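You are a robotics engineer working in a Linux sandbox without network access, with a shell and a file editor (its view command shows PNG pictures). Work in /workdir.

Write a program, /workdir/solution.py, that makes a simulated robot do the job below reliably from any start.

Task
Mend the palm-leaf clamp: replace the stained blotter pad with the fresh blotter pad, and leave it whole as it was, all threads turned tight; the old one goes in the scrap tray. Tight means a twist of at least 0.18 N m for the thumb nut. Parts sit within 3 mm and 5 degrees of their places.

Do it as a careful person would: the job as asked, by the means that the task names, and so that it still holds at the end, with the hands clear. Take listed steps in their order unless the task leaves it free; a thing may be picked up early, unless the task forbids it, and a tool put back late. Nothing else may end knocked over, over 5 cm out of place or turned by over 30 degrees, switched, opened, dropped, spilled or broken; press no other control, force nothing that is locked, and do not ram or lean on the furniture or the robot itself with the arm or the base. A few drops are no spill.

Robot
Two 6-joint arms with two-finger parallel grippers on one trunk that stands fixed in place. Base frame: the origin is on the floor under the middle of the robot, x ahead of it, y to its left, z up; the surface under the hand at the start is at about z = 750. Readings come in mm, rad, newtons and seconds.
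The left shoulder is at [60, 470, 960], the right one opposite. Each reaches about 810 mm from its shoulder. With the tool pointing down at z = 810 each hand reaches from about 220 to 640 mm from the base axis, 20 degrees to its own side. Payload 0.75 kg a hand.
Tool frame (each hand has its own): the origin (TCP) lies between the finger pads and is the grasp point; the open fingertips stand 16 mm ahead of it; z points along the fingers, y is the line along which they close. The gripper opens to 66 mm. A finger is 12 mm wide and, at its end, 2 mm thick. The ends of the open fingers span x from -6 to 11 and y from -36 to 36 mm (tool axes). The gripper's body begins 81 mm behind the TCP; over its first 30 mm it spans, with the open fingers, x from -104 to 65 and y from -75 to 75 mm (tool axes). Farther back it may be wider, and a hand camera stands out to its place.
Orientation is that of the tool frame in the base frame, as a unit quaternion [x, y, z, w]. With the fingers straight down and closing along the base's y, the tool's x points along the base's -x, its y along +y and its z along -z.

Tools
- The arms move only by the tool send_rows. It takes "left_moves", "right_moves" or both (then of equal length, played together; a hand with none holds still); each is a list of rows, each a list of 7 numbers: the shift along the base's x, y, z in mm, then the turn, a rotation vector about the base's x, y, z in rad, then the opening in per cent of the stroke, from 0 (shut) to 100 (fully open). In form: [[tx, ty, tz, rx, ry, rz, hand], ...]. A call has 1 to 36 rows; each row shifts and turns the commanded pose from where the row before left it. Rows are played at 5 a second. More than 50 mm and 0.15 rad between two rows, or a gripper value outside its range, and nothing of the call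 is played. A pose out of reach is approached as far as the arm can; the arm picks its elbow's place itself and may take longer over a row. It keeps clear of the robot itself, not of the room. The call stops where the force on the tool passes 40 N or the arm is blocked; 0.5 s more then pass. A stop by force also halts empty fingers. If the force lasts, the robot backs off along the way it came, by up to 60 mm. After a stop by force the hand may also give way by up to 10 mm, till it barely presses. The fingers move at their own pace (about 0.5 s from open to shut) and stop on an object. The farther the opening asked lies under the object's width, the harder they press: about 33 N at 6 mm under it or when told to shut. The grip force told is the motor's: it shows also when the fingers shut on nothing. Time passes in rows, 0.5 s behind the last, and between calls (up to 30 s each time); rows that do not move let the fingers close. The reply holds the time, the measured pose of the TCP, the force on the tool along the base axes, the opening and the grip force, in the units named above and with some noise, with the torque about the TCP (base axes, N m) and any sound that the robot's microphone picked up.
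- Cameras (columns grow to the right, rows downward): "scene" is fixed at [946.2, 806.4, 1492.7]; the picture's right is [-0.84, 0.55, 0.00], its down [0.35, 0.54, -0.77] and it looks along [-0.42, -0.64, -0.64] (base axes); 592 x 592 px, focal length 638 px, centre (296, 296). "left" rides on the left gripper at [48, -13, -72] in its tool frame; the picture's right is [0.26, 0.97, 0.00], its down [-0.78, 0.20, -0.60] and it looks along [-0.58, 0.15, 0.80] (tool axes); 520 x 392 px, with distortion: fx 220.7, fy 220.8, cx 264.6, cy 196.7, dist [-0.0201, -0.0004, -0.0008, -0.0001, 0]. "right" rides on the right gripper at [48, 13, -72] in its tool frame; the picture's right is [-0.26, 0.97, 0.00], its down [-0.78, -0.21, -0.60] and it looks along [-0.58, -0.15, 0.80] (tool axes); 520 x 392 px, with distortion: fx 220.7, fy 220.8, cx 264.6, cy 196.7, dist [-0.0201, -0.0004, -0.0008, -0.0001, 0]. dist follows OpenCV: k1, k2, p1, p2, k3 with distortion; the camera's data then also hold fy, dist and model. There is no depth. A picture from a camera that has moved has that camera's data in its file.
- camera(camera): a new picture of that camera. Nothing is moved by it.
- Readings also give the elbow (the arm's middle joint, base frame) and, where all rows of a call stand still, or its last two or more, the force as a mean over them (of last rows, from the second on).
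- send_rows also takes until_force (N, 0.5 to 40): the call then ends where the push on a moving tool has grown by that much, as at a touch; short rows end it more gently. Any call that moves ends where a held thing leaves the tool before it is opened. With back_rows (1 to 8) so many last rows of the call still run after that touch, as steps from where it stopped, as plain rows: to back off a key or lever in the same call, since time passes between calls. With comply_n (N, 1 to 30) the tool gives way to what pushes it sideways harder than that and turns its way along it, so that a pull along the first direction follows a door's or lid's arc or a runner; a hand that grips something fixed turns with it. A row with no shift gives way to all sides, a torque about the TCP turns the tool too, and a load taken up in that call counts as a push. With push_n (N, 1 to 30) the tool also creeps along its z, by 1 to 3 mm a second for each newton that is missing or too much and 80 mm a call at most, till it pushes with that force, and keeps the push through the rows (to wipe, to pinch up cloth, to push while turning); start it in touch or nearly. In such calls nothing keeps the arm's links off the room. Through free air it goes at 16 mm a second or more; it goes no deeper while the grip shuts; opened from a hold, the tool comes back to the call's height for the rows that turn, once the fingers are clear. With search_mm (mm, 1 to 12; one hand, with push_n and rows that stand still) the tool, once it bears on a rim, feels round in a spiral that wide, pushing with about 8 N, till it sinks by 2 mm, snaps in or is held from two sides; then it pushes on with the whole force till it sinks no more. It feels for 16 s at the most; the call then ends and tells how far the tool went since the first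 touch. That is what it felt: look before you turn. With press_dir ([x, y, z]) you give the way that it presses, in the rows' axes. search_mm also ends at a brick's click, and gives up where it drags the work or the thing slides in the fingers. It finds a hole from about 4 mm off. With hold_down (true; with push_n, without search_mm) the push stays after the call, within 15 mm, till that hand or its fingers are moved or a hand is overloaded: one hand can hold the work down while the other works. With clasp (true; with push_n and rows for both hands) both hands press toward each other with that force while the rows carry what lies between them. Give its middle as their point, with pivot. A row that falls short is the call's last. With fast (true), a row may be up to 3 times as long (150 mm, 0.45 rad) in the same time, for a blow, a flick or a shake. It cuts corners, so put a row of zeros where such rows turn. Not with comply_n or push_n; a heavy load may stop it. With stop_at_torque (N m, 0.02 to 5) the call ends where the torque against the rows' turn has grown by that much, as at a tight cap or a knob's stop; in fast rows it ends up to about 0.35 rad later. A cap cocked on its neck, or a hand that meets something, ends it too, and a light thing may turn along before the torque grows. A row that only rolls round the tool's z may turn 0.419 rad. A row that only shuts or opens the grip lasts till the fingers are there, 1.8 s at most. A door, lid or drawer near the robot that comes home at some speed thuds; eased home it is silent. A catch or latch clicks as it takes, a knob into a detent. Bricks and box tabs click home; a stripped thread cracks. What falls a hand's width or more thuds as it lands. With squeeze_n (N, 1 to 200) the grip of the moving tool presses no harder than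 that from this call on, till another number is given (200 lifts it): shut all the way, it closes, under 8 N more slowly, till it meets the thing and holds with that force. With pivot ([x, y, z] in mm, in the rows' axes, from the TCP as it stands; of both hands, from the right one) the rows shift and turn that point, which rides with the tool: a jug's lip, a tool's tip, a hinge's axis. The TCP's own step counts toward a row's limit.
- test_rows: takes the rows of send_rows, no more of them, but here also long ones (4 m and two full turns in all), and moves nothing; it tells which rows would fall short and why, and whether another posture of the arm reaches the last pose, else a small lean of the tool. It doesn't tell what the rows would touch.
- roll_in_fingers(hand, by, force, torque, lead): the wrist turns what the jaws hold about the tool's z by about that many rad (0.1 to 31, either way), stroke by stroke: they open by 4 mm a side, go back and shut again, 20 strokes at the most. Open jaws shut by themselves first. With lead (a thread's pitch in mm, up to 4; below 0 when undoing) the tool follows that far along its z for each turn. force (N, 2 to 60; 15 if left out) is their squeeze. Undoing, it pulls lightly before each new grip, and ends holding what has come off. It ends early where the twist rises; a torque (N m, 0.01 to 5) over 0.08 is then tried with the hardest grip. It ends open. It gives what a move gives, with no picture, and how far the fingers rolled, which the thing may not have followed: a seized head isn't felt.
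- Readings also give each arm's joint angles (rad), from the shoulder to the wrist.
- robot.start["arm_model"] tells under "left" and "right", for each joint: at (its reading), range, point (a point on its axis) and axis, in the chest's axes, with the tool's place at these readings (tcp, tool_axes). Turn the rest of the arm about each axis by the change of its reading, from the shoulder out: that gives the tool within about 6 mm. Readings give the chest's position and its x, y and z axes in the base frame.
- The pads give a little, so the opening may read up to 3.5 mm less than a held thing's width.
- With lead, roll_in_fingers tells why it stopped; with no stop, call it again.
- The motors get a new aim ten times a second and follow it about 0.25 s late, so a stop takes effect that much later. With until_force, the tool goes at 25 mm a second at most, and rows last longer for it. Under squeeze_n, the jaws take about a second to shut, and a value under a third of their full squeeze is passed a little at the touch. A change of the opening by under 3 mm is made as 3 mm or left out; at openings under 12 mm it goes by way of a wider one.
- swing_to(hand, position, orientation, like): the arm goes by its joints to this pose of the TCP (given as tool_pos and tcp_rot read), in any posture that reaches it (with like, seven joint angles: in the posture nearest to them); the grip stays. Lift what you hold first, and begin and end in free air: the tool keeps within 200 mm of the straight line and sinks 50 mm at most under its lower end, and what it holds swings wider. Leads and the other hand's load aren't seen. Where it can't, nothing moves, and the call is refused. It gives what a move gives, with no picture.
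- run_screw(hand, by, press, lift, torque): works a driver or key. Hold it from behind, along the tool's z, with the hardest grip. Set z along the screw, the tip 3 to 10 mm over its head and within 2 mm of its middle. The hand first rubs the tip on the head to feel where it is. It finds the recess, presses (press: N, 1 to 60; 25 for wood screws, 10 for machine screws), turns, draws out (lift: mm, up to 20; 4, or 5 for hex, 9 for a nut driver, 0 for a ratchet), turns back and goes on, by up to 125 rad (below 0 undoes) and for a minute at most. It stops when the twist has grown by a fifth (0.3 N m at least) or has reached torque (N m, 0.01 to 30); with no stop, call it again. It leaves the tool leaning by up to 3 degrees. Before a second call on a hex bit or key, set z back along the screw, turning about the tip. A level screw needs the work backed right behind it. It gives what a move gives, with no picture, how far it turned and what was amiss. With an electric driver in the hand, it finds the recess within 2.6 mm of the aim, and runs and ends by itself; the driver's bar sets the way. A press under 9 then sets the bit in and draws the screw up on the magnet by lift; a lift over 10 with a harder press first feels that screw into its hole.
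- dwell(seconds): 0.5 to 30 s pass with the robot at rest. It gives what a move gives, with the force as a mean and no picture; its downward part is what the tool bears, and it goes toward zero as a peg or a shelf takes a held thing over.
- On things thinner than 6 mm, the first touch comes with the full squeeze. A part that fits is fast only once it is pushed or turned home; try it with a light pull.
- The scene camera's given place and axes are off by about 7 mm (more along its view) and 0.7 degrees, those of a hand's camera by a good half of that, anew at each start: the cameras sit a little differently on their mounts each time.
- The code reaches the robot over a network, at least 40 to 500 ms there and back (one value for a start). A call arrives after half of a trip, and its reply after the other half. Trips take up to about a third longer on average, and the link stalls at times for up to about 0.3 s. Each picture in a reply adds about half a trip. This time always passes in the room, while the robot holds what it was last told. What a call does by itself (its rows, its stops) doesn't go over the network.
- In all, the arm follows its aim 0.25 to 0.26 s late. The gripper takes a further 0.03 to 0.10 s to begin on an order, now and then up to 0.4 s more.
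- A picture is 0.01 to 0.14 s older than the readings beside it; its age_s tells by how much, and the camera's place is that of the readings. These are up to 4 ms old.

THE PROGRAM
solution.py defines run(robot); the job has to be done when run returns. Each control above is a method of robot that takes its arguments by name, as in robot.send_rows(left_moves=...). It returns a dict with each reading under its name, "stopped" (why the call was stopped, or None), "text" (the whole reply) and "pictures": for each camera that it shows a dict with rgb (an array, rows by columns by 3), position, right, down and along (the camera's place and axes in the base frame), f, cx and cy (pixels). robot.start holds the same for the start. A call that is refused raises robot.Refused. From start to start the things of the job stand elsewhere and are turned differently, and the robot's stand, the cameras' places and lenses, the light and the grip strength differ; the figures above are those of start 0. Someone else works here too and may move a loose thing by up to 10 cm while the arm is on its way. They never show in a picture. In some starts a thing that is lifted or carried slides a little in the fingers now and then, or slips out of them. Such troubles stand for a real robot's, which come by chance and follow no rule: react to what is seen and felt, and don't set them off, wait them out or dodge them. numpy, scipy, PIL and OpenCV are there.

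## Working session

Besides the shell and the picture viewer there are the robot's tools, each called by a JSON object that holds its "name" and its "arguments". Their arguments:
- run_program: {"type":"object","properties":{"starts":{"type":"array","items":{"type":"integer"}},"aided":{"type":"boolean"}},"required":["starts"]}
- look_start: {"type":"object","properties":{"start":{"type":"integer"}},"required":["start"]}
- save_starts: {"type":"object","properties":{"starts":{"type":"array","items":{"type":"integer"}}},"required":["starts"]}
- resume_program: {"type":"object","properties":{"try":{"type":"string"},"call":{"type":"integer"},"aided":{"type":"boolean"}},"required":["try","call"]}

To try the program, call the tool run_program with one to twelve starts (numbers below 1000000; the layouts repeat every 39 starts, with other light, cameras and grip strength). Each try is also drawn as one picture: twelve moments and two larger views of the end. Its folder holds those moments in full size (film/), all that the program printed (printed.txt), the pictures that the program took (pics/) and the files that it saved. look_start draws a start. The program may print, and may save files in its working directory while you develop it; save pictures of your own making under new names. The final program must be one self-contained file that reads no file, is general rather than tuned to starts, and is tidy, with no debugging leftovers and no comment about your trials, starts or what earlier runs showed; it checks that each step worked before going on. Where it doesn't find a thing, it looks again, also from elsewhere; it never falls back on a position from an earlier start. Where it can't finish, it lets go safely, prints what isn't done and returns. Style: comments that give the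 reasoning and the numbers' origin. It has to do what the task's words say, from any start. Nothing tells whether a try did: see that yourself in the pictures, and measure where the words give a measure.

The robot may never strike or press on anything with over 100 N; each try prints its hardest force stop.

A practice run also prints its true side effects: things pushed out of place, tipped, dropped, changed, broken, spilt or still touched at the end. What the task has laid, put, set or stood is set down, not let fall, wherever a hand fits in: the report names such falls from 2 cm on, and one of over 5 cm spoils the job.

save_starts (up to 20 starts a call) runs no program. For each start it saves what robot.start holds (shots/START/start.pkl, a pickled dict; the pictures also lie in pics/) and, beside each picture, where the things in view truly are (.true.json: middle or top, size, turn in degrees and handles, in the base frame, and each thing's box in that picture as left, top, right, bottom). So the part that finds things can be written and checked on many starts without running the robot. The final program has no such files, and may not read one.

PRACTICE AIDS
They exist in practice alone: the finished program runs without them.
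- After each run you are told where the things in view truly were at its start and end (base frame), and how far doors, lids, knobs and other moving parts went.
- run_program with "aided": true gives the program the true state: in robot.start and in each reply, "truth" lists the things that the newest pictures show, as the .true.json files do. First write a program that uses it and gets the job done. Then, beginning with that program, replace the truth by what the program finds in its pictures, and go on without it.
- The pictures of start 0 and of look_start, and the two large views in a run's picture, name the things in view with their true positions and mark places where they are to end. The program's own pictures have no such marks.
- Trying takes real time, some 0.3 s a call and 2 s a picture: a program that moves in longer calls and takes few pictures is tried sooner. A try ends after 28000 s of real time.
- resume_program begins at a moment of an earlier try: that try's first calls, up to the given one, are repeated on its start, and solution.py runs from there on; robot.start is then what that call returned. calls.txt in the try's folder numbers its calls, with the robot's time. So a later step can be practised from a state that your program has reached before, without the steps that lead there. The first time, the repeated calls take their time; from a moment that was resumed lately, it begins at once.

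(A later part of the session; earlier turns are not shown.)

```bash
cd /workdir && sed -n 1,420p dev/p4_job.py
```

```text
# ---------------------------------------------------------------- the job

# Where a hand looks round from (x, y toward its own side, lean); high enough to pass over the leaflet.
LOOKOUTS = [(330, 130, 0.26), (230, 60, 0.0), (230, 280, 0.0), (420, 200, 0.26), (340, 300, 0.26), (330, 20, 0.26)]
LOOKOUT_HEIGHT = TABLE + 290
# The table in front of the robot, as a grid on which free room is sought.
GRID_X, GRID_Y = np.arange(205, 600, 5.0), np.arange(-450, 455, 5.0)
# A post's chamfer catches what is within 1.8 mm, and its shoulder, 9 mm further down, lets pass what is
# within 1 mm.  After three straight tries, aims 1.1 mm to each side are tried.
AIMS = [(0, 0)] * 3 + [(1.1 * np.cos(a), 1.1 * np.sin(a)) for a in 2 * np.pi / 3 * np.array([0, 1, 2, 0.5, 1.5, 2.5])]
# Ways to take a plate, best first: how far short of its middle, the greatest lean and the greatest reach.
# From 20 mm the camera sees both holes; nearer the end the hand reaches farther, or gets past a neighbour.
GRASPS = [(20, 0, 588), (20, 0.3, 580), (40, 0.5, 580), (-15, 0.3, 580), (60, 0.6, 585), (-50, 0.3, 580), (85, 0.7, 592)]
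# Ways to take a loose nut, best first: the share of the arm's own heading, and the lean.
NUT_GRASPS = [(1, 0.0), (0, 0.0), (0.5, 0.0), (0, 0.25), (0.5, 0.25), (1, 0.25), (1.5, 0.0), (0, 0.45), (2, 0.0)]
# Ways to press on a plate, likewise; the share of the heading counts from straight across the plate.
PRESSES = [(0, 0.0), (0, 0.25), (0, -0.25), (0, 0.45), (0, -0.45), (2, 0.0), (2, 0.25)]
LEANS = (-0.55, 0.8)    # beyond these the hand's back or its camera would come within 20 mm of the table
TIGHT = 0.25            # N m: the 0.18 asked for and twice the noise of 0.03; the fingers slip at about 0.35
TIGHT_ENOUGH = 0.21     # N m, where they slip sooner
SEAT_STIFFNESS = 0.28   # N m for each rad that a seated nut is turned on
WRIST_FRICTION = 0.08   # N m, till it has been measured
TRIES = 6               # of each step


class Job:
    def __init__(self, robot):
        self.robot = robot
        self.mishaps = (Mishap, robot.Refused, ValueError)      # the last from a fit without a solution
        self.stained = Plate("stained pad", "green", 50, 10)
        self.fresh = Plate("fresh pad", "white", 50, 10)
        below = [Plate("bottom pad", "white", 50, 10), Plate("dark bundle", "wood", 50, 13)]
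        above = [Plate("pale bundle", "yellow", 50, 13), Plate("top pad", "white", 50, 10),
                 Plate("board", "red", 54, 16)]
        self.nuts = [Nut("left nut", POST_AT), Nut("right nut", -POST_AT)]
        for a, b in (self.nuts, (self.fresh, above[1])):
            a.twin, b.twin = b, a
        self.clamp = Clamp(below + [self.stained] + above, list(self.nuts))
        self.tray = Tray("scrap tray", "blue", *TRAY)
        self.placed = [self.clamp, self.tray, self.fresh]       # all that is neither held nor on the clamp
        self.arms = [Arm(robot, name, self.placed) for name in ("left", "right")]
        self.pile = []                  # the plates that lie on each other, from the table up
        self.lost = None                # a thing that isn't where it was
        self.blocked = None             # the grid, with 1 where the table isn't bare
        self.leaflet = None             # the same, with 1 only where the tall leaflet stands
        self.lanes = []                 # boxes round where the plates will be laid
        self.shunned = []               # places where something went wrong with a load
        self.active = self.arms[0]      # the arm that is out over the table
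        self.worker = None              # the arm that handles the plates at the clamp
        self.steps = [("find the clamp, the tray and the fresh pad", self.survey)]
        self.steps += [(f"take the {nut.name} off", self.take_nut_off, nut) for nut in self.nuts]
        self.steps += [(f"take the {plate.name} off", self.pile_up, plate) for plate in above[::-1]]
        self.steps += [("put the stained pad into the scrap tray", self.scrap, self.stained)]
        self.steps += [(f"put the {plate.name} on", self.put_plate_on, plate) for plate in [self.fresh] + above]
        self.steps += [(f"screw the {nut.name} tight", self.put_nut_on, nut) for nut in self.nuts]
        self.steps += [("look the clamp over", self.finish)]

    # ---- getting about

    def nearest(self, point):
        """The arm whose shoulder is nearer; the left if it is a near thing."""
        return self.arms[0] if point[1] > -12 else self.arms[1]

    def other(self, arm):
        return self.arms[arm is self.arms[0]]

    def park(self, arm):
        self.travel(arm, hand_pose((230, 330 * arm.side, TABLE + 240), arm.heading / 2))

    def clearance(self, arm, T):
        """The height of the TCP at which hand and load, placed as in T, pass 15 mm over all that is known."""
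        points, hand = apply(T, [(x, y, TIP + 4) for x in (-50, 50) for y in (-55, 55)]), apply(T, HAND)
        points[:, 2] = T[2, 3] - TIP - 4
        if arm.held:
            points = np.vstack([points, apply(T @ arm.hold, arm.held.corners())])
        low, high = points.min(0) - 15, points.max(0) + 15
        lift = TABLE + NUT_HEIGHT - low[2]
        for thing in self.placed:
            if thing.pose is not None:
                box = apply(thing.pose, thing.corners())
                if np.all(box.min(0)[:2] < high[:2]) and np.all(box.max(0)[:2] > low[:2]):
                    lift = max(lift, box[:, 2].max() - low[2])
                over = np.all((hand > box.min(0) - 15)[:, :2] & (hand < box.max(0) + 15)[:, :2], 1)     # where it leans
                lift = np.max(box[:, 2].max() + 15 - hand[over, 2], initial=lift)
        return T[2, 3] + lift

    def travel(self, arm, T):
        """Go round by the corner nearest to the robot and farthest from the leaflet, which stands
        to the clamp's left.  A load is carried low, so that it wouldn't fall far.  Only one arm
        is out at a time; the other waits high up on its own side."""
        if self.active is not arm:
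            self.park(self.active)
        self.active = arm
        A = arm.tool()
        route = np.array([A[:2, 3], np.minimum(A[:2, 3], T[:2, 3]), T[:2, 3]])
        marks = np.r_[0, np.cumsum(np.linalg.norm(np.diff(route, axis=0), axis=1) + 1e-6)]
        # A half turn of the hand has to go by way of the middle of the wrist's range.
        halfway = between(A, T, 0.5) if apart(A, T)[1] < 2.5 else hand_pose(A[:3, 3], arm.heading)
        poses = []
        for share in np.linspace(0, 1, int(marks[-1] / 25) + 3):
            poses.append(between(A, halfway, 2 * share) if share < 0.5 else between(halfway, T, 2 * share - 1))
            poses[-1][:2, 3] = [np.interp(share * marks[-1], marks, route[:, k]) for k in (0, 1)]
        needed = [self.clearance(arm, P) for P in poses]
        for k, P in enumerate(poses):
            P[2, 3] = max(needed[max(k - 2, 0):k + 3]) if arm.held else max(*needed, A[2, 3], T[2, 3])
        poses[0][2, 3] = max(poses[0][2, 3], A[2, 3])
        if arm.adrift:
            arm.move(raised(poses[0], 10))
            arm.swing(raised(poses[0], 10))
        arm.move(*poses, T)

    def lookout(self, arm, x, y, lean):
        self.travel(arm, hand_pose((x, y * arm.side, LOOKOUT_HEIGHT), 0.0, lean))
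        return arm.view()

    # ---- finding things

    def search(self, thing, arms):
        """Look for the thing from one lookout after the other, beginning near where it was."""
        for arm in arms:
            spots = LOOKOUTS
            if thing.pose is not None:
                spots = sorted(spots, key=lambda s: np.hypot(s[0] + 400 * s[2] - thing.pose[0, 3],
                                                             s[1] * arm.side - thing.pose[1, 3]))
            for x, y, lean in spots:
                view = self.lookout(arm, x, y, lean)
                if arm.locate(thing, 250, np.pi / 2, view=view, around=(x + 50 + 300 * lean, y * arm.side)):
                    return
        raise Failure(f"the {thing.name} can't be found")

    def calibrate(self, arm):
        """Three views of the clamp from different sides tell the errors of all the arm's joints.
        A view that doesn't bear out the earlier ones throws doubt on those."""
        agreeing = 0
        for back, aside, height, heading in [(60, 30, 210, 0.0), (70, 70, 170, 0.7), (0, 60, 165, 1.0)] * 3:
            point = self.clamp.pose[:3, 3] + (-back, min(aside, 30) if arm.side > 0 else -aside - 30, height)
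            self.travel(arm, hand_pose(point, heading * arm.heading))
            agreeing = agreeing + 1 if arm.locate(self.clamp, 60, 0.2, still=agreeing > 0) else 0
            if agreeing >= 3 and heading == 1:
                return
            if not agreeing:
                arm.error, arm.doubt = arm.unseen()
        raise Mishap("the views of the clamp don't agree")

    def survey(self):
        for arm in self.arms:
            views = [arm.view(arm.robot.start["pictures"][arm.name])]
            for share in (0.6, 0.3, 0.0):       # each turn gives the fingers another background
                arm.swing(hand_pose((260, 250 * arm.side, LOOKOUT_HEIGHT), share * arm.heading, 0.1))
                views.append(arm.view())
            arm.mount = find_mount(views, arm.given_mount)
        self.search(self.clamp, self.arms)
        self.worker = self.nearest(self.clamp.pose[:3, 3])
        self.calibrate(self.worker)
        measured = self.clamp.pose
        views = [(self.worker, self.lookout(self.worker, *spot)) for spot in LOOKOUTS[:3]]
        helper = self.other(self.worker)
        for spot in (LOOKOUTS[5], LOOKOUTS[1], LOOKOUTS[0]):
            views.append((helper, self.lookout(helper, *spot)))
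            helper.locate(self.clamp, 80, 0.25, still=True, view=views[-1][1])
        self.clamp.pose = measured
        self.clamp.place_parts()
        for thing in (self.tray, self.fresh):
            self.search(thing, self.arms[::-1])
        bare = np.max([view.from_above("wood", arm.camera(view), GRID_X, GRID_Y, TABLE) for arm, view in views], 0)
        self.blocked = cv2.morphologyEx((bare <= 0).astype("f4"), cv2.MORPH_OPEN, np.ones((2, 2)))     # knots and glints
        # The leaflet is what lies beyond the bare strip in front, past the clamp's left end.
        beyond = (GRID_Y[:, None] > self.clamp.pose[1, 3] + BED[0] / 2 + 15) & (np.cumsum(self.blocked == 0, 1) > 6)
        self.leaflet = cv2.morphologyEx(self.blocked * beyond, cv2.MORPH_OPEN, np.ones((7, 7)))
        self.lanes = self.lane(self.passing_spot(self.stained))
        self.lanes += self.lane(self.pile_spot(self.stained))

    def free_spot(self, thing, wish, arms, reserved=()):
        """Room for the thing and the fingers: nearest to the wish (from the clamp's middle), in easy reach
        of these arms, and where the gripper's body (75 mm) clears the robot's stand and a nut on the clamp
        (14 mm).  What is better avoided, such as the reserved boxes, has a price in mm of way."""
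        x, y = np.meshgrid(GRID_X, GRID_Y)
        half = np.array([thing.width, thing.length]) / 2
        wish = self.clamp.pose[:2, 3] + wish
        cost = np.hypot(x - wish[0], y - wish[1])
        # The hand's side passes over 10 mm of the leaflet's sloping front; at a nut it may lean toward it.
        hand = (65, 105 if isinstance(thing, Plate) else 150)
        for grid, size, price in ((self.blocked, half + (20, 12), 3e4), (self.leaflet, hand, 4e3)):
            cost += price * cv2.blur(grid, tuple(2 * (np.array(size) // 5).astype(int) + 1), borderType=cv2.BORDER_REPLICATE)
        boxes = list(reserved) + [(point[None], (20, 20), 100) for point in self.shunned]
        for other in self.placed:
            if other not in (thing, self.clamp):
                box = apply(other.pose, other.corners())[:, :2]
                beside = 22 if isinstance(thing, Plate) and not isinstance(other, Nut) else 6
                boxes += [(box, (3, 3), np.inf), (box, (beside, 16), 1500)]
        for box, margin, price in boxes:
            low, high = box.min(0) - half - margin, box.max(0) + half + margin
            cost[(x > low[0]) & (x < high[0]) & (y > low[1]) & (y < high[1])] += price
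        cost[(x > self.clamp.pose[0, 3] - 102) | (x < STAND[0] + 85)] = np.inf
        for arm in arms:
            reach = np.hypot(x - arm.shoulder[0], y - arm.shoulder[1])
            cost[(reach > EASY_REACH - 15) | (reach < LEAST_REACH + thing.length / 10)] = np.inf
        best = np.unravel_index(cost.argmin(), cost.shape)
        if cost[best] > 6000:
            raise Failure(f"there is no room on the table for the {thing.name}")
        return flat(x[best], y[best], TABLE, np.pi / 2)

    @staticmethod
    def lane(P):
        """What to reserve for a plate at P: its own room, and that of the fingers at its middle."""
        return [(P[None, :2, 3], (35, 140), 3000), (P[None, :2, 3], (51, 45), 150)]

    def passing_spot(self, plate):
        """Where both arms reach."""
        return self.free_spot(plate, (-155, -45 * self.worker.side - self.clamp.pose[1, 3]), self.arms)

    def pile_spot(self, plate):
        return self.free_spot(plate, (-155, 100 * self.worker.side), [self.worker], self.lanes[:2])

    def nut_spot(self, arm, nut):
        """In reach of the arm that will put it on, out of the lanes, and if it can be, not where a plate
        would land that slipped on its way from the posts."""
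        owner = self.nearest(self.clamp.at(nut.post, 0, 0)[:3, 3])
        landing = self.clamp.pose[None, :2, 3], (120, 130), 130
        return self.free_spot(nut, (-110, 110 * owner.side), [arm, owner], self.lanes + [landing])

    def tipping_spot(self, arm, nut):
        """Where the hand has room to lean fully either way."""
        for aside in (0, 30, -30, 60, -60, 100, 150):
            for back in (140, 170, 115, 200):
                spot = self.free_spot(nut, (-back, aside * arm.side), [arm])
                if all(self.has_room(arm, nut.grasp(arm.heading, lean, spot), nut, 10) for lean in LEANS):
                    return spot
        raise Mishap(f"there is no room to tip the {nut.name} up")

    def has_room(self, arm, G, thing, spare=0):
        """Whether the open hand can get to G, and there is clear of all but the thing, with so much to
        spare at its sides.  The last 4 mm of the fingers may come close to what the thing lies on."""
        points = apply(G, HAND + spare * np.sign(HAND) * (1, 1, 0))[HAND[:, 2] < TIP - 4]
        rows = np.searchsorted(GRID_Y[:-1], points[:, 1] - 10)
        columns = np.searchsorted(GRID_X[:-1], points[:, 0] - 0.35 * (points[:, 2] - TABLE))
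        return (points[:, 2].min() > TABLE - 2 and not np.all(points[:, ::2] < STAND, 1).any()
                and not self.leaflet[rows, columns].any() and not any(other.meets(points).any() for other in arm.others(thing))
                and arm.reaches(G))

    def see(self, arm, thing):
        """Look at a thing from where the hand stands; someone may have moved it by 100 mm."""
        if not (arm.locate(thing) or arm.locate(thing, 130, np.pi / 2)):
            self.lost = thing
            raise Mishap(f"the {thing.name} isn't where it was")

    def close_in(self, arm, thing, hover, within):
        """Bring the hand to hover(), which depends on the thing's pose, looking again at each stage."""
        for attempt in range(7):
            near = attempt > 0 and arm.miss(hover())[0] < 15 and apart(arm.tool(), hover())[1] < 0.2
            if near:
                arm.aim(hover(), within)
            else:
                self.travel(arm, raised(hover(), 45))
            self.see(arm, thing)
            aside, above = arm.miss(hover())
            if near and aside < 2 * within and abs(above) < 2.5:
                return
        raise Mishap(f"the hand doesn't come to rest over the {thing.name}")

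    # ---- carrying

    def strike_off(self, thing):
        for group in (self.clamp.plates, self.clamp.nuts, self.placed, self.pile):
            if thing in group:
                group.remove(thing)

    def lift(self, arm, thing):
        self.strike_off(thing)
        arm.held, arm.hold = thing, inverse(arm.tool()) @ thing.pose
        arm.hold[1, 3] = 0.0        # the fingers centre it
        arm.rise(max(15, self.clearance(arm, arm.tool()) - arm.tool()[2, 3]), 5.0, touch=True)
        arm.check_hold()

    def placing(self, arm, P):
        """The hand's pose that puts what it holds at P; a plate, which way round suits the arm."""
        turns = (0, np.pi) if isinstance(arm.held, Plate) else (0,)
        return max([P @ flat(0, 0, 0, turn) @ inverse(arm.hold) for turn in turns], key=lambda T: arm.side * T[1, 0])

    def set_down(self, arm, P, mark=None):
        """Lay the held thing at P, or at P in the frame of a mark that is looked at on the way."""
        thing, gap = arm.held, mark.height + 3 if mark else 12.0

        def place():
            return P if mark is None else mark.pose @ P

        def hover():
            return raised(self.placing(arm, place()), gap)

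        if mark:    # from straight above the load would hide it
            self.travel(arm, pose(p=(-100, 0, 15)) @ hover())
            self.see(arm, mark)
        self.travel(arm, raised(hover(), 15))
        arm.check_hold()
        arm.aim(hover(), 2.0)
        if mark:
            self.see(arm, mark)
        arm.come_down(hover(), gap + 1.5, touch=True)
        thing.rest, thing.pose = place()[2, 3], arm.held_pose()
        if thing.pose[2, 3] > thing.rest + 8:       # the thinnest thing that may be under it has 10 mm
            raise Mishap(f"the {thing.name} doesn't get down")
        arm.release(thing)
        thing.askew &= isinstance(thing, Nut)       # a nut may topple, and has yet to be seen upright
        if not thing.askew:
            thing.pose = flat(*thing.pose[:2, 3], thing.rest, yaw_of(thing.pose))
        self.placed.append(thing)
        arm.withdraw()
        self.see(arm, thing)

    def put_aside(self, arm):
        """Lay the held thing on a free spot; a nut as nearly upright as the hand can lean."""
        thing = arm.held
        if isinstance(thing, Plate):
            return self.set_down(arm, self.free_spot(thing, (-155, -45 * arm.side - self.clamp.pose[1, 3]), [arm]))
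        spot = (self.nut_spot if arm.held_pose()[2, 2] > 0.95 else self.tipping_spot)(arm, thing)
        lean = np.clip(np.arctan2(-arm.hold[0, 2], -arm.hold[2, 2]), *LEANS)
        P = hand_pose(np.zeros(3), arm.heading, lean) @ arm.hold
        P[:3, 3] += spot[:3, 3] - (*apply(P, 8 * UP)[:2], thing.foot(P))
        self.set_down(arm, P)

    # ---- plates

    def plate_grasp(self, arm, plate, P, ways=GRASPS):
        """Where the hand takes the plate if it lies at P, or None if there is no way to.  The fingertips
        stay well over what the plate lies on; leaning, their corner dips by 7 mm x sine."""
        heading = yaw_of(P) + np.pi * np.round((0.85 * arm.heading - yaw_of(P)) / np.pi)
        for offset, most, reach in ways:
            point = P[:3, 3] - offset * np.array([np.cos(heading), np.sin(heading), 0])
            G = arm.leaning(point + 0.4 * plate.height * UP, heading, TIP, most, reach)
            if G is not None and P[2, 2] > 0.7:
                G = P @ inverse(flat(*P[:3, 3], yaw_of(P))) @ raised(G, 7 * np.hypot(*G[:2, 2]))
                if P[2, 3] > TABLE + POST_TOP or plate in self.clamp.plates or self.has_room(arm, G, plate):
                    return G
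        return None

    def pull_clear(self, arm, plate, lead):
        """Where the fingers can't get round a plate, they press on it and pull it sideways, by as much as
        they need and the soft arm's lead.  The hand stands across the plate and leans to where there is room."""
        heading = (yaw_of(plate.pose) % np.pi) - np.pi / 2
        across = np.array([np.cos(heading), np.sin(heading), 0])

        def hover():
            sine, cosine = np.abs(plate.pose[2, 1:3]) + 1e-6
            point = plate.middle() + (min(plate.width / sine, plate.height / cosine) / 2 + 8) * UP
            for spare in (20, 10, 0):
                for turn, lean in PRESSES:
                    G = hand_pose(point, heading + turn * arm.heading, lean, TIP)
                    if self.has_room(arm, G, plate, spare):
                        return G
            raise Mishap(f"the hand can't get at the {plate.name}")

        def frees(way):
            P = flat(*(plate.middle() + way * across)[:2], TABLE, yaw_of(plate.pose))
            return self.plate_grasp(arm, plate, P) is not None

        self.travel(arm, raised(hover(), 45))
        arm.locate(plate)       # from here the fingers may hide too much of it, and the last sight will do
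        arm.come_down(hover())
        toward_lane = 30 * np.sign(self.clamp.pose[0, 3] - 140 - plate.pose[0, 3])
        way = next(filter(frees, sorted(range(-65, 70, 10), key=abs)), toward_lane)
        arm.wipe((way + np.sign(way) * lead) * across)
        arm.rise(60, touch=True)
        self.find_again(plate)

    def take_plate(self, arm, plate):
        gap = 0.6 * plate.height + 4.5      # hovering so, the fingertips are 4.5 mm over the plate

        def grasp():
            self.clamp.place_parts()
            G = self.plate_grasp(arm, plate, plate.pose)
            if G is None:
                raise Mishap(f"the {arm.name} hand can't get round the {plate.name}")
            return G

        for lead in (20, 20, 30, 30):
            if plate in self.placed and self.plate_grasp(arm, plate, plate.pose) is None:
                self.pull_clear(arm, plate, lead)
        self.close_in(arm, self.clamp if plate in self.clamp.plates else plate, lambda: raised(grasp(), gap), 1.0)
        # Too deep, the fingers would take the plate below as well; they may still sink as they shut.
        margin = 0.4 * plate.height - 2
        for _ in range(5):
            arm.come_down(raised(grasp(), gap), gap)
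            aside, above = arm.miss(grasp())
            if aside < 2.5 and abs(above) < margin:
                arm.grip(plate)
                if arm.miss(grasp())[1] > -margin - 0.3:
                    return self.lift(arm, plate)
                arm.fingers(STROKE)
        raise Mishap(f"the fingers don't come to rest beside the {plate.name}")

    def bring_near(self, arm, plate):
        """A plate that this arm can't take in the best way is first laid where it can."""
        if self.plate_grasp(arm, plate, plate.pose, GRASPS[:1]) is None:
            helper = self.nearest(plate.pose[:3, 3])
            self.take_plate(helper, plate)
            self.set_down(helper, self.passing_spot(plate))

    def sight_posts(self, arm, hover):
        """What the hand holds hides the posts, so they are sighted beforehand, from the very pose in
        which it will be put on.  Gives the arm's joint errors as they are there."""
        last = None
        for attempt in range(6):
            if attempt == 0 or arm.miss(hover())[0] > 15:
                self.travel(arm, raised(hover(), 30))
            else:
                arm.move(raised(hover(), 8), hover(), step=8.0)
            view = arm.view()
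            if not arm.locate(self.clamp, view=view):
                self.see(arm, self.clamp)
                continue
            self.clamp.pose = on_posts(view, arm.camera(view), self.clamp)
            read = arm.forward(view.joints) @ inverse(arm.forward(view.joints + arm.error)) @ self.clamp.pose
            posts = apply(read, [(x, 0, POST_TOP) for x in self.clamp.bare_posts()])
            if last is not None and np.abs(posts - last)[:, :2].max() < 1.0:
                return arm.error.copy()
            last = posts
        raise Mishap("the posts aren't seen clearly")

    def holes_height(self, arm):
```

```bash
cd /workdir && sed -n 420,790p dev/p4_job.py
```

```text
    def holes_height(self, arm):
        """Look at the held plate: how high its underside is at the higher of its holes, over the table."""
        arm.check_hold()
        return apply(inverse(self.clamp.pose) @ arm.held_pose(), [(-POST_AT, 0, 0), (POST_AT, 0, 0)])[:, 2].max()

    def put_on_posts(self, arm, plate):
        """Come down from just over the posts; the plate's height then tells whether they have gone in.
        A post that rubs tips the plate in the fingers till it wedges, so it is levelled stage by stage."""
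        def target(height, offset=(0, 0)):
            return self.placing(arm, self.clamp.at(*offset, height))

        seat = self.clamp.top()
        self.travel(arm, target(POST_TOP + 15))
        for offset in AIMS:
            if not arm.check_hold():
                raise Mishap(f"the {plate.name} isn't made out in the fingers")
            arm.aim(target(POST_TOP + 5, offset), 0.8)
            arm.come_down(target(POST_TOP + 5, offset), 11.0, touch=True)
            before, height = POST_TOP - 0.5, self.holes_height(arm)
            while seat + 2.5 < height < before - 2:
                arm.move(target(max(height - 13, seat - 2), offset), step=4.0, touch=True)
                before, height = height, self.holes_height(arm)
            if height < seat + 4:
                break
            arm.rise(POST_TOP + 18 - height, 5.0, touch=True)
        else:
            raise Mishap(f"the {plate.name} doesn't go onto the posts")
        arm.release(plate)
        self.clamp.plates.append(plate)
        self.clamp.place_parts()
        arm.withdraw()
        if not arm.locate(self.clamp):
            self.lost = plate
            raise Mishap(f"the {plate.name} isn't seen in its place")

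    # ---- nuts

    def turning(self, arm, nut):
        """The two headings between which the hand turns the nut, lower one first, and its lean.
        Upright it rolls by half turns.  At a far post it leans outward, which holds for a quarter turn."""
        point = self.clamp.at(nut.post, 0, POST_TOP + NUT_HEIGHT)[:3, 3]
        if arm.leaning(point, arm.heading, NUT_DEPTH, 0.0) is not None:
            return arm.heading - np.pi / 2, arm.heading + np.pi / 2, 0.0
        outward = np.arctan2(*(point - arm.shoulder)[1::-1])
        T = arm.leaning(point, outward + np.pi / 4, NUT_DEPTH, 0.6, EASY_REACH + 4)
        if T is None:
            raise Failure(f"the {nut.name} is out of reach")
        return outward - np.pi / 4, outward + np.pi / 4, np.arccos(-T[2, 2])

    def turn(self, arm, T, P, angle):
        """Turn the hand from the pose T about the axis of a nut at P."""
        count = int(abs(angle) / (0.4 if upright(T) else 0.13)) + 1
        arm.sweep([turned(T, P[:3, 3], a) for a in np.linspace(0, angle, count + 1)])

    def grip_nut(self, arm, nut, heading, lean):
        """With the open fingers beside the nut: a grip off its axis would drag the clamp about."""
        for _ in range(7):
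            self.see(arm, nut)
            G = nut.grasp(heading, lean)
            aside, above = arm.miss(G)
            if aside < 1.3 and abs(above) < 2.8:
                return arm.grip(nut)
            if aside > 9:
                break
            arm.come_down(G)
        raise Mishap(f"the fingers don't come to rest beside the {nut.name}")

    def approach_nut(self, arm, nut, heading, lean):
        def hover():
            if nut in self.placed and not self.has_room(arm, nut.grasp(heading, lean), nut, -2):
                raise Mishap(f"the {nut.name} has moved to where the hand has no room")
            return raised(nut.grasp(heading, lean), 6)

        self.close_in(arm, nut, hover, 1.5)
        arm.come_down(hover(), 6)
        self.grip_nut(arm, nut, heading, lean)

    def stroke(self, arm, nut, start, end, lean):
        """Turn the gripped nut from one heading to the other."""
        self.turn(arm, nut.grasp(start, lean), nut.pose, end - start)
        if not arm.grips(nut):
            raise Mishap(f"the fingers have slid off the {nut.name}")
        nut.turns += (end - start) / (2 * np.pi)
        nut.rest = self.clamp.nut_height(nut)

    def new_grip(self, arm, nut, start, end, lean):
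        """Open, turn back from the end of a stroke to its start, and grip again."""
        arm.fingers(nut.width + 22)
        self.turn(arm, nut.grasp(end, lean), nut.pose, start - end)
        self.grip_nut(arm, nut, start, lean)

    def comes_off(self, arm, limit=HELD_FAST):
        """Pull ever harder, by some 3 N a step: the soft arm rises only if no thread holds the nut.
        From about 13 N on, the clamp would shift on the table."""
        before = arm.tool()
        for lead in np.arange(1.0, 18):
            arm.move(raised(before, lead), touch=True)
            if arm.miss(before)[1] > 3.5:
                return True
            if arm.push() < -limit:
                break
        arm.move(before, touch=True)
        arm.relax()
        return False

    def unscrew(self, arm, nut):
        """Turns beyond the thread's end do no harm, but a pull on a fast nut drags the clamp."""
        low, high, lean = self.turning(arm, nut)
        self.clamp.place_parts()
        self.approach_nut(arm, nut, low, lean)
        due = max(THREAD_TURNS, nut.turns) + 0.49
        for _ in range(int((THREAD_TURNS + 4) * 2 * np.pi / (high - low))):
            self.stroke(arm, nut, low, high, lean)
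            if nut.turns > due:
                before = arm.tool()
                if self.comes_off(arm, HELD_FAST + 2 * (nut.turns - THREAD_TURNS)):     # the arm may be a stiff one
                    nut.pose = arm.tool() @ inverse(before) @ nut.pose
                    return self.lift(arm, nut)
                due = nut.turns + 0.99
            self.new_grip(arm, nut, low, high, lean)
        raise Mishap(f"the {nut.name} doesn't come off")

    def take_nut(self, arm, nut, lean=None):
        """Take a loose nut, with this lean if one is given, from whichever side has room.  One that has
        toppled is taken across its axis, with the lean from which the hand can tip it up farthest."""
        ways = [(share * arm.heading, slant if lean is None else lean) for share, slant in NUT_GRASPS]
        axis = nut.pose[:3, 2]
        if axis[2] < 0.95:
            toward = np.arctan2(axis[1], axis[0]) if axis[2] > -0.95 else arm.heading
            half_turns = np.round((arm.heading - toward) / np.pi)
            tip = np.arccos(axis[2]) * (-1) ** half_turns
            best = np.clip(np.mean(LEANS) - tip / 2, *LEANS)
            slants = sorted(np.r_[best, -0.3, 0.0, 0.25, 0.45], key=lambda slant: abs(slant - best))
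            ways = [(toward + np.pi * half_turns, slant) for slant in slants] + ways
        for way in ways:
            if self.has_room(arm, nut.grasp(*way), nut, 1):
                self.approach_nut(arm, nut, *way)
                return self.lift(arm, nut)
        self.lost = nut         # so it is looked at anew, and moved to a better place
        raise Mishap(f"the hand can't get at the {nut.name}")

    def stand_up(self, nut):
        """Bring a fallen nut upright onto a free spot.  Tipped to within 39 degrees, it drops onto its
        collar; from upside down that takes two goes, by way of its rim."""
        for _ in range(6):
            arm, stood = self.nearest(nut.pose[:3, 3]), nut.pose[2, 2] > 0.95
            self.take_nut(arm, nut)
            self.put_aside(arm)
            if arm.locate(nut, 30) and stood and nut.pose[2, 2] > 0.95:
                nut.askew, nut.rest, nut.pose = False, TABLE, flat(*nut.pose[:2, 3], TABLE, 0.0)
                return
        raise Mishap(f"the {nut.name} doesn't stand up")

    def start_thread(self, arm, nut):
        """Take the nut to its post, press it on lightly and turn it, till a pull shows that the thread has it."""
        low, high, lean = self.turning(arm, nut)

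        def over_post():
            return nut.grasp(high, lean, self.clamp.at(nut.post, 0, POST_TOP + 5))

        error = self.sight_posts(arm, over_post)
        self.take_nut(arm, nut, lean)
        arm.error = error
        for offset in AIMS:
            self.travel(arm, raised(over_post(), 15))
            if not arm.check_hold():
                raise Mishap(f"the {nut.name} isn't made out in the fingers")
            P = self.clamp.at(nut.post + offset[0], offset[1], POST_TOP + 5)
            T = pose(p=(P - over_post() @ arm.hold)[:3, 3]) @ over_post()
            arm.aim(T, 0.9)
            arm.come_down(T, 8.5, touch=True)
            self.turn(arm, raised(T, -8.5), P, low - high)
            if not self.comes_off(arm):
                break
        else:
            raise Mishap(f"the {nut.name} doesn't take its thread")
        arm.held = None
        nut.turns = THREAD_TURNS - (high - low) / (2 * np.pi)
        self.clamp.nuts.append(nut)
        self.clamp.place_parts()
        self.new_grip(arm, nut, high, low, lean)

    def tighten(self, arm, nut):
        """Run the gripped nut down by quarter turns.  What the wrist reads while it runs freely is
        friction; what it reads beyond that is the twist, which is brought up in ever shorter steps
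        till two readings agree, or till it grows no more because the fingers slip."""
        low, high, lean = self.turning(arm, nut)
        readings, most = [], 0.0
        for _ in range(int((THREAD_TURNS + 3) * 2 * np.pi / (high - low))):
            heading, twists = high, [0.0, 0.0]
            while heading > low + 1e-3:
                step = (TIGHT - most) / SEAT_STIFFNESS * (2 if nut.turns > 0.7 else 1)
                step = min(np.clip(step, 0.15, np.pi / 2), heading - low)
                self.stroke(arm, nut, heading, heading - step, lean)
                heading -= step
                readings.append(arm.torque())
                twists.append(readings[-1] - (np.median(readings[:12]) if len(readings) > 8 else WRIST_FRICTION))
                most = max(*twists[-2:], 0.7 * most)
                if min(twists[-2:]) > TIGHT or TIGHT_ENOUGH < twists[-3] > twists[-1] - 0.015:
                    return
            self.new_grip(arm, nut, high, low, lean)
        raise Mishap(f"the {nut.name} doesn't get tight")

    # ---- the steps; each begins with empty hands and goes on from wherever a mishap has left things

    def take_nut_off(self, nut):
        if nut in self.clamp.nuts:
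            arm = self.nearest(nut.pose[:3, 3])
            self.unscrew(arm, nut)
            self.put_aside(arm)
        elif nut.askew:
            self.stand_up(nut)

    def pile_up(self, plate):
        self.bring_near(self.worker, plate)
        self.take_plate(self.worker, plate)
        top = self.pile[-1] if self.pile else None
        self.set_down(self.worker, raised(top.pose, top.height) if top else self.pile_spot(plate))
        self.pile.append(plate)

    def in_tray(self, plate):
        corners = apply(inverse(self.tray.pose) @ plate.pose, plate.corners())
        return np.all(np.abs(corners) < (TRAY[0] / 2, TRAY[1] / 2, TRAY[2]))

    def scrap(self, plate):
        if not self.in_tray(plate):
            arm = self.nearest(self.tray.pose[:3, 3])
            self.bring_near(arm, plate)
            self.take_plate(arm, plate)
            self.set_down(arm, pose(p=(0, 0, TRAY_FLOOR)), self.tray)
        if not self.in_tray(plate):
            raise Mishap(f"the {plate.name} doesn't lie in the tray")

    def put_plate_on(self, plate):
        arm = self.worker
        if plate not in self.clamp.plates:
            self.bring_near(arm, plate)
            error = self.sight_posts(arm, lambda: self.plate_grasp(arm, plate, self.clamp.at(0, 0, POST_TOP + 5)))
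            self.take_plate(arm, plate)
            arm.error = error
            self.put_on_posts(arm, plate)

    def put_nut_on(self, nut):
        arm = self.nearest(self.clamp.at(nut.post, 0, 0)[:3, 3])
        if nut.askew or nut.turns >= THREAD_TURNS:      # it may have fallen, even onto its post
            self.take_nut_off(nut)
        if nut in self.clamp.nuts:
            self.approach_nut(arm, nut, *self.turning(arm, nut)[1:])
        else:
            self.start_thread(arm, nut)
        self.tighten(arm, nut)
        arm.release(nut)
        nut.turns = 0.0
        self.see(arm, nut)
        if nut.pose[2, 3] > self.clamp.nut_height(nut) + 2.5:
            nut.turns = (nut.pose[2, 3] - self.clamp.nut_height(nut)) / PITCH
            self.take_nut_off(nut)
            raise Mishap(f"the {nut.name} jammed before it was down")
        arm.withdraw()

    def finish(self):
        self.travel(self.worker, hand_pose(self.clamp.pose[:3, 3] + (-60, 30 * self.worker.side, 210), 0.0))
        self.see(self.worker, self.clamp)
        self.park(self.worker)

    # ---- mishaps

    def look_round(self, things):
        """Look for the things round where they were: from where the hand is, and then from two sides
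        of the first one.  Gives those that aren't seen."""
        arm, (x, y) = self.active, things[0].pose[:2, 3]
        x = np.clip(x - 60, STAND[0] + 70, self.clamp.pose[0, 3] - 110)
        for station in (None, (70 * arm.side, arm.heading), (0, 0.0)):
            if things and station:
                self.travel(arm, hand_pose((x, y + station[0], TABLE + 200), station[1]))
            things = [thing for thing in things if not arm.locate(thing, 130, np.pi / 2 if thing.askew else 0.3)]
        return things

    def find_again(self, thing):
        """A part that has fallen onto its posts is left there.  Elsewhere it may have pushed others about;
        one that it hides is looked for when its turn comes."""
        if isinstance(thing, (Plate, Nut)):
            self.strike_off(thing)
            thing.askew = True
        self.lost = thing
        if self.look_round([thing]):
            arm = self.nearest(thing.pose[:3, 3])
            self.search(thing, [arm, self.other(arm)])
        self.lost = None
        P = inverse(self.clamp.pose) @ thing.pose
        if isinstance(thing, Nut) and P[2, 2] > 0.97 and np.hypot(P[0, 3] - thing.post, P[1, 3]) < 7:
            thing.askew = False
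            self.clamp.nuts.append(thing)
        elif isinstance(thing, Plate) and P[2, 2] > 0.999 and np.all(np.abs(P[:3, 3] - self.clamp.top() * UP) < (9, 9, 5)):
            thing.askew = False
            self.clamp.plates.append(thing)
        elif thing.askew:
            others = [other for other in self.nuts + self.pile[-1:] if other in self.placed
                      and np.all(np.abs(other.middle() - thing.middle())[:2] < (120, (thing.length + other.length) / 2 + 60))]
            self.placed.append(thing)
            for other in others and self.look_round(others):
                if isinstance(other, Nut):
                    other.askew = True
                    self.look_round([other])
        self.clamp.place_parts()

    def empty_hands(self):
        arm = self.active
        arm.fingers(arm.opening)        # gives the fingers time to shut on nothing
        if arm.held and arm.grips(arm.held):
            self.shunned.append(arm.held_pose()[:2, 3])
            arm.rise(30, 5.0, touch=True)
            self.put_aside(arm)
        else:
            if arm.held:
                arm.held.pose, self.lost, arm.held = arm.held_pose(), arm.held, None
            arm.fingers(STROKE)
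            arm.rise(60)

    def recover(self):
        """Get back to empty hands, with every thing's place known."""
        lost = self.lost
        if lost and self.active.held:       # the mark that a load was bound for
            self.lost = None
        self.empty_hands()
        for thing in {self.lost, lost} - {None}:
            self.find_again(thing)

    def give_up(self):
        """Put down what is held, on a free spot or else where the hand stands, and take the hand away."""
        arm = self.active
        for way_out in (self.empty_hands, lambda: arm.held and self.lower(arm), lambda: self.park(arm)):
            try:
                way_out()
            except (Failure, *self.mishaps) as trouble:
                print(f"On the way out: {trouble}.")

    @staticmethod
    def lower(arm):
        while arm.held_pose()[2, 3] > TABLE + 3 and arm.push() < BLOCKED:
            arm.rise(-8, touch=True)
        arm.release(arm.held)
        arm.withdraw()

    def attempt(self, step, *things):
        for count in range(TRIES):
            try:
                if count:
                    self.recover()
                return step(*things)
            except self.mishaps as mishap:
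                print(f"Trying again: {mishap}.")
        raise Failure(f"{TRIES} tries weren't enough")

    def work(self):
        try:
            while self.steps:
                self.attempt(*self.steps[0][1:])
                self.steps.pop(0)
        except Failure as failure:
            print(f"Giving up: {failure}.  Not done: " + "; ".join(step[0] for step in self.steps) + ".")
            self.give_up()


def run(robot):
    Job(robot).work()
```

```bash
cd /workdir && cat dev/p2_vis.py | sed -n 1,330p
```

```text
# ---------------------------------------------------------------- shapes

class Shape:
    """Points along a thing's edges with their directions, and the boxes that can hide them.
    The origin is the middle of the underside, and x runs along the thing."""

    def __init__(self, tolerance=1.0):
        self.lines, self.boxes, self.drums = [], [], []
        self.tolerance = tolerance      # pixels by which an edge may miss and still count as met

    def line(self, a, b, weight=1.0, spacing=4.0):
        a, b = np.array(a, float), np.array(b, float)
        length = np.linalg.norm(b - a)
        along = (b - a) / length
        steps = np.linspace(3, length - 3, max(2, int(length / spacing)))[:, None]    # corners are blurred
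        self.lines.append((a + steps * along, np.tile(along, (len(steps), 1)), weight))

    def circle(self, centre, radius, count, weight=1.0, start=0.0, span=2 * np.pi):
        angle = start + (np.arange(count) + 0.5) * span / count
        cos, sin, zero = np.cos(angle), np.sin(angle), np.zeros(count)
        self.lines.append((centre + radius * np.c_[cos, sin, zero], np.c_[-sin, cos, zero], weight))

    def rectangle(self, length, width, z, weight=1.0):
        corners = np.array([(-1, -1), (1, -1), (1, 1), (-1, 1), (-1, -1)]) * (length / 2, width / 2)
        for k in range(4):
            self.line((*corners[k], z), (*corners[k + 1], z), weight, 2.5 if k % 2 else 5.0)

    def box(self, length, width, low, high, x=0.0):
        self.boxes.append((np.array([x - length / 2, -width / 2, low]), np.array([x + length / 2, width / 2, high])))

    def drum(self, radius, low, high, eye):
        """A cylinder round the z axis: its rims, and its two sides as the eye sees them."""
        for z in (low, high):
            self.circle((0, 0, z), radius, int(3.5 * radius))
        distance = np.hypot(*eye[:2])
        for angle in np.array([-1, 1]) * np.arccos(radius / distance) if distance > radius else []:
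            side = rot(angle * UP) @ (eye * (1, 1, 0)) * radius / distance
            self.line(side + (low - 2) * UP, side + (high + 2) * UP, spacing=2.5)
        self.drums.append((radius, low, high))

    def seen_from(self, eye):
        """Points, directions, weights and line numbers of what the boxes and drums don't hide."""
        points, along = (np.vstack([line[k] for line in self.lines]) for k in (0, 1))
        number = np.concatenate([[k] * len(line[0]) for k, line in enumerate(self.lines)])
        weight = np.array([line[2] for line in self.lines])[number]
        ray = eye - points
        ray[np.abs(ray) < 1e-9] = 1e-9
        seen = np.ones(len(points), bool)
        for low, high in self.boxes:
            a, b = (low + 0.05 - points) / ray, (high - 0.05 - points) / ray
            enter, leave = np.minimum(a, b).max(1), np.maximum(a, b).min(1)
            seen &= (leave <= np.maximum(enter, 0)) | (enter >= 1)
        for radius, low, high in self.drums:
            enter, leave = np.sort((np.array([[low + 0.05], [high - 0.05]]) - points[:, 2]) / ray[:, 2], 0)
            nearest = np.clip(-(points * ray)[:, :2].sum(1) / (ray ** 2)[:, :2].sum(1), np.maximum(enter, 0), leave)
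            seen &= (leave <= 0) | (np.hypot(*(points + nearest[:, None] * ray)[:, :2].T) > radius - 0.1)
        return points[seen], along[seen], weight[seen], number[seen]


class Thing:
    """A box-shaped thing that is told from the others by its colour."""

    def __init__(self, name, colour, length, width, height):
        self.name, self.colour = name, colour
        self.length, self.width, self.height = length, width, height
        self.pose = None        # where it was last seen
        self.rest = TABLE       # the height of what it lies on
        self.askew = False      # it has fallen, and may lie at any height and tilt
        self.twin = None        # another thing that looks the same

    def face(self):
        """Colour, length, width, foot and top of the part that it is found by."""
        return self.colour, self.length, self.width, 0.0, self.height

    def outline(self, eye):
        """The border of that part's colour, anticlockwise: a side that faces the eye ends at its foot."""
        _, length, width, foot, top = self.face()
        shape = Shape(2.0)
        corners = np.array([(-1, -1), (1, -1), (1, 1), (-1, 1), (-1, -1)]) * (length / 2, width / 2)
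        for a, b in zip(corners, corners[1:]):
            middle = (a + b) / 2
            z = foot if (eye[:2] - middle) @ middle > 0 else top
            shape.line((*a, z), (*b, z), spacing=3.0 if a[0] == b[0] else 6.0)
        return shape

    def shape(self, eye):
        shape = Shape()
        shape.rectangle(self.length, self.width, self.height)
        shape.rectangle(self.length, self.width, 0.0, 0.3)     # the foot is soft with shadow
        shape.box(self.length, self.width, 0.0, self.height)
        return shape

    def narrowest(self):
        """The least width by which the fingers may get it."""
        return self.width

    def corners(self):
        return np.array([(x * self.length / 2, y * self.width / 2, z * self.height)
                         for x in (-1, 1) for y in (-1, 1) for z in (0, 1)])

    def hull(self):
        """Points all along its long edges, which the lens bends."""
        return np.linspace(*self.corners().reshape(2, 4, 3), 30).reshape(-1, 3)

    def foot(self, P):
        """The height of its lowest point, if it is at P."""
        return apply(P, self.hull())[:, 2].min()

    def middle(self):
        return apply(self.pose, (0, 0, self.height / 2))

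    def meets(self, points, margin=2.0, boxes=None):
        """For each point, whether it comes within the margin of the thing."""
        local = apply(inverse(self.pose), points)
        return np.any([np.all((local > low - margin) & (local < high + margin), 1)
                       for low, high in boxes or self.shape(UP).boxes], 0)

    def could_be_seen(self, T, eye, others):
        """Whether, at T, it would rest on something and the others wouldn't hide it from the eye."""
        points, sight = apply(T, self.hull()), np.linspace(apply(T, self.height / 2 * UP), eye, 200)
        rests = abs(points[:, 2].min() - TABLE) < 7 or any(
            Thing.meets(other, points, 7, [other.corners()[[0, -1]]]).any() for other in others)
        return rests and not any(other.meets(sight, 0).any() for other in others)


class Tray(Thing):
    def meets(self, points, margin=2.0):
        over_floor = np.all(np.abs(apply(inverse(self.pose), points)[:, :2]) < np.divide(TRAY[:2], 2) - 4 - margin, 1)
        return super().meets(points, margin) & ~over_floor


class Plate(Thing):
    def __init__(self, name, colour, width, height):
        super().__init__(name, colour, LENGTH, width, height)

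    def shape(self, eye):
        shape = super().shape(eye)
        for x in (-POST_AT, POST_AT):
            shape.circle((x, 0, self.height), HOLE_RADIUS, 12)
        return shape

    def attitudes(self):
        """It may lean on something with either long edge."""
        return [pose(rot([roll, 0, 0])) for roll in (0.0, 0.6, -0.6, 1.2, -1.2)]


class Nut(Thing):
    def __init__(self, name, post):
        super().__init__(name, "gold", 2 * NUT_RADIUS, 2 * NUT_RADIUS, NUT_HEIGHT)
        self.post = post        # where its post stands along the clamp
        self.turns = 0.0        # how far it is undone

    def face(self):
        """Upright, its top is an even gold.  The rest mirrors, but is always poor in blue."""
        return ("brass", 24.0, 24.0, 0.0, 10.0) if self.askew else super().face()

    def outline(self, eye):
        shape = Shape(1.7)                                      # the rim is knurled
        if self.askew:      # the convex hull of its edges, as the eye sees them
            points = self.shape(eye).seen_from(eye)[0]
            rays = (points - eye) @ Rotation.align_vectors([eye - 10 * UP], [UP])[0].as_matrix()
            hull = points[cv2.convexHull((rays[:, :2] / rays[:, 2:]).astype("f4") * 1e3, returnPoints=False)[:, 0]]
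            along = np.roll(hull, -1, 0) - hull
            shape.lines.append((hull + along / 2, along / np.linalg.norm(along, axis=1)[:, None], 1.0))
        else:
            shape.circle((0, 0, NUT_HEIGHT), NUT_RADIUS, 48)
        return shape

    def shape(self, eye):
        shape = Shape(0.6 + 110 / np.linalg.norm(eye) if self.askew else 1.7)
        shape.circle((0, 0, NUT_HEIGHT), BORE_RADIUS, 12)
        if self.askew:
            shape.circle((0, 0, 0), BORE_RADIUS + 0.4, 12)
            shape.drum(NUT_RADIUS, COLLAR_HEIGHT, NUT_HEIGHT, eye)
            shape.drum(COLLAR_RADIUS, 0.0, COLLAR_HEIGHT, eye)
        else:
            shape.circle((0, 0, NUT_HEIGHT), NUT_RADIUS, 48)
        return shape

    def attitudes(self):
        """It comes to rest upright, on the edges of collar and disc, on its rim or upside down."""
        tilts = [np.zeros(3), np.array([np.pi, 0, 0])]
        tilts += [tilt * np.array([np.cos(a), np.sin(a), 0]) for tilt in (0.87, np.pi / 2) for a in np.arange(10) * np.pi / 5]
        return [pose(rot(tilt), 10 * UP) @ pose(p=-10 * UP) for tilt in tilts]

    def grasp(self, heading, lean, P=None):
        """The hand on the middle of its disc, were it at P; the fingertips stay 3 mm over what it lies on."""
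        P = self.pose if P is None else P
        point = apply(P, (NUT_HEIGHT + COLLAR_HEIGHT) / 2 * UP)
        point[2] = max(point[2], self.foot(P) + 8.5) + 6 * abs(np.sin(lean))
        return hand_pose(point, heading, lean, NUT_DEPTH)

    def narrowest(self):
        return self.height if self.askew else self.width

    def meets(self, points, margin=2.0):
        return np.linalg.norm(points - self.middle(), axis=1) < NUT_RADIUS + 1 + margin

    def hull(self):
        return np.array([(radius * np.cos(a), radius * np.sin(a), z) for a in np.arange(24) * np.pi / 12
                         for radius, z in ((COLLAR_RADIUS, 0), (NUT_RADIUS, COLLAR_HEIGHT), (NUT_RADIUS, NUT_HEIGHT))])


class Clamp(Thing):
    def __init__(self, plates, nuts):
        super().__init__("clamp", None, BED[0], BED[1], POST_TOP)
        self.plates, self.nuts = plates, nuts       # what is on it now, from the bed up

    def top(self):
        return BED[2] + sum(plate.height for plate in self.plates)

    def at(self, along, across, height):
        return self.pose @ pose(p=(along, across, height))

    def nut_height(self, nut):
        return TABLE + self.top() + PITCH * np.clip(nut.turns, 0, THREAD_TURNS)

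    def place_parts(self):
        """Give what is on the clamp the poses that follow from the clamp's own."""
        z = BED[2]
        for plate in self.plates:
            plate.pose, z = self.at(0, 0, z), z + plate.height
        for nut in self.nuts:
            nut.rest = self.nut_height(nut)
            nut.pose = self.at(nut.post, 0, nut.rest - TABLE)

    def corners(self):
        return super().corners() * (1, 1, 1 + NUT_HEIGHT / POST_TOP * bool(self.nuts))

    def face(self):
        plate = self.plates[-1]
        return plate.colour, LENGTH, plate.width, self.top() - plate.height, self.top()

    def shape(self, eye):
        # The plates have play on the posts, so the top one decides; its edges are the surest to be seen.
        shape = Shape()
        shape.rectangle(BED[0], BED[1], BED[2], 0.3)
        shape.rectangle(BED[0], BED[1], 0.0, 0.15)
        shape.box(BED[0], BED[1], 0.0, BED[2])
        z = BED[2]
        for plate in self.plates:
            if z == BED[2] or plate.width > self.plates[0].width:
                shape.rectangle(LENGTH, plate.width, z, 0.6 if plate is self.plates[-1] else 0.15)
            shape.rectangle(LENGTH, plate.width, z + plate.height, 1.0 if plate is self.plates[-1] else 0.15)
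            shape.box(LENGTH, plate.width, z, z + plate.height)
            z += plate.height
        for nut in self.nuts:
            shape.box(nut.length, nut.width, z, z + NUT_HEIGHT + THREAD_TURNS * PITCH, nut.post)
        for x in self.bare_posts():
            shape.circle((x, 0, z), HOLE_RADIUS, 24)
            shape.box(1.7 * POST_RADIUS, 1.7 * POST_RADIUS, z, POST_TOP, x)
        return shape

    def bare_posts(self):
        return [x for x in (-POST_AT, POST_AT) if all(nut.post != x for nut in self.nuts)]

    def post_outline(self, x, eye):
        """Two lines across the view of the post, and the far side of its chamfer."""
        shape, across = Shape(), np.cross(UP, eye - (x, 0, 0))
        shape.circle((x, 0, POST_TOP - 0.6), POST_RADIUS, 12, start=np.arctan2(across[1], across[0]), span=np.pi)
        for side in POST_RADIUS * np.outer((-1, 1), across / np.linalg.norm(across)):
            shape.line(side + (x, 0, self.top() - 2), side + (x, 0, POST_TOP + 1), spacing=1.5)
        return shape


# ---------------------------------------------------------------- pictures

# Colours are told by the logarithms r = ln(R / G), b = ln(B / G) and v = mean ln(RGB), of
# which r and b barely change with the light.  Each limit lies between the colour's own
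# values and those of the wooden table (r = 0.21, b = -0.18, v = 4.8).
COLOURS = {
    "red": lambda r, b, v: ramp(r + b, 0.1, 0.3) * ramp(r, 0.1, 0.2),
    "white": lambda r, b, v: ramp(b - r, -0.22, -0.1) * ramp(b - r, 0.35, 0.2) * ramp(v, 4.5, 4.9),
    "blue": lambda r, b, v: ramp(b - r, 0.15, 0.35) * ramp(v, 3.4, 3.8),
    "yellow": lambda r, b, v: ramp(r + b, -0.12, -0.24) * ramp(r - b, 0.12, 0.22) * ramp(v, 3.2, 3.5),
    "glare": lambda r, b, v: ramp(v - r - 0.8 * b, 5.38, 5.46),     # brass that mirrors a lamp is cream to white
    "gold": lambda *logs: np.maximum(COLOURS["yellow"](*logs), COLOURS["glare"](*logs)),
    "brass": lambda r, b, v: np.maximum(ramp(b, -0.35, -0.55), COLOURS["glare"](r, b, v)),
    "green": lambda r, b, v: ramp(r + b, -0.04, -0.09) * ramp(np.abs(r - b), 0.3, 0.2) * ramp(v, 3.4, 3.8),
    "wood": lambda r, b, v: ramp(r - b, 0.14, 0.24) * ramp(np.abs(r + b), 0.25, 0.15) * ramp(v, 3.7, 4.0),
}

# One finger in the tool frame, with x counted from the axis that the hand turns about and y from
# its inner face: the three edges that the hand's camera sees (tip, back and outer) and the
# corners of all that it hides.
FINGER_EDGES = [((6.4, 0, TIP), (-0.2, 0, TIP), 8),
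                ((-2.5, 0.33, 13.3), (-23.2, 5.94, -43.3), 20),
                ((8.86, 3.43, 13.8), (15.82, 18.16, -20.7), 20)]
FINGER_HULL = np.array([(8.3, 0, TIP), (-1.3, 0, TIP), (-25.6, 6.6, -50), (-41, 10, -70), (-41, 60, -70),
                        (24, 60, -40), (21, 22, -22), (17.7, 22.1, -25), (8.3, 2.2, TIP)])


class View:
    """One picture of a hand's camera.  Points are given in the camera's frame."""

    def __init__(self, picture, joints, gap):
        self.joints, self.gap = joints, gap
        self.rgb = picture["rgb"].astype("f4")
        self.focus = np.array([picture["f"], picture.get("fy", picture["f"])])
        self.centre = np.array([picture["cx"], picture["cy"]])
        self.lens = picture.get("dist", np.zeros(5))
        log = np.log(cv2.GaussianBlur(self.rgb, (0, 0), 0.8) + 10)
        self.logs = log[..., 0] - log[..., 1], log[..., 2] - log[..., 1], log.mean(2)
        self.clear = np.pad(np.ones(np.subtract(log.shape[:2], 6), "u1"), 3)

    def colour(self, name):
        return COLOURS[name](*self.logs).astype("f4")

    def project(self, points):
        x, y = np.moveaxis(points[..., :2] / np.maximum(points[..., 2:], 1e-3), -1, 0)
        k1, k2, p1, p2, _ = self.lens
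        r2 = np.minimum(x * x + y * y, 4)       # the lens model folds back far outside the picture
        gain = 1 + k1 * r2 + k2 * r2 * r2
        bent = np.stack([x * gain + 2 * p1 * x * y + p2 * (r2 + 2 * x * x),
                         y * gain + 2 * p2 * x * y + p1 * (r2 + 2 * y * y)], -1)
        return np.clip(bent * self.focus + self.centre, -3000, 3000)

    def cover(self, points):
        """Leave out the part of the picture that these points span."""
        if np.any(points[:, 2] > 2):
            hull = cv2.convexHull(self.project(points[points[:, 2] > 2]).round().astype("i4"))
            cv2.fillConvexPoly(self.clear, hull, 0)
            cv2.polylines(self.clear, [hull], True, 0, 7)

    def sample(self, image, pixels, how=cv2.INTER_LINEAR):
        if not pixels.size:
            return np.zeros(pixels.shape[:-1] + image.shape[2:])
        grid = pixels.reshape(len(pixels), -1, 2).astype("f4")
        values = cv2.remap(image, grid, None, how, borderMode=cv2.BORDER_REPLICATE)
```

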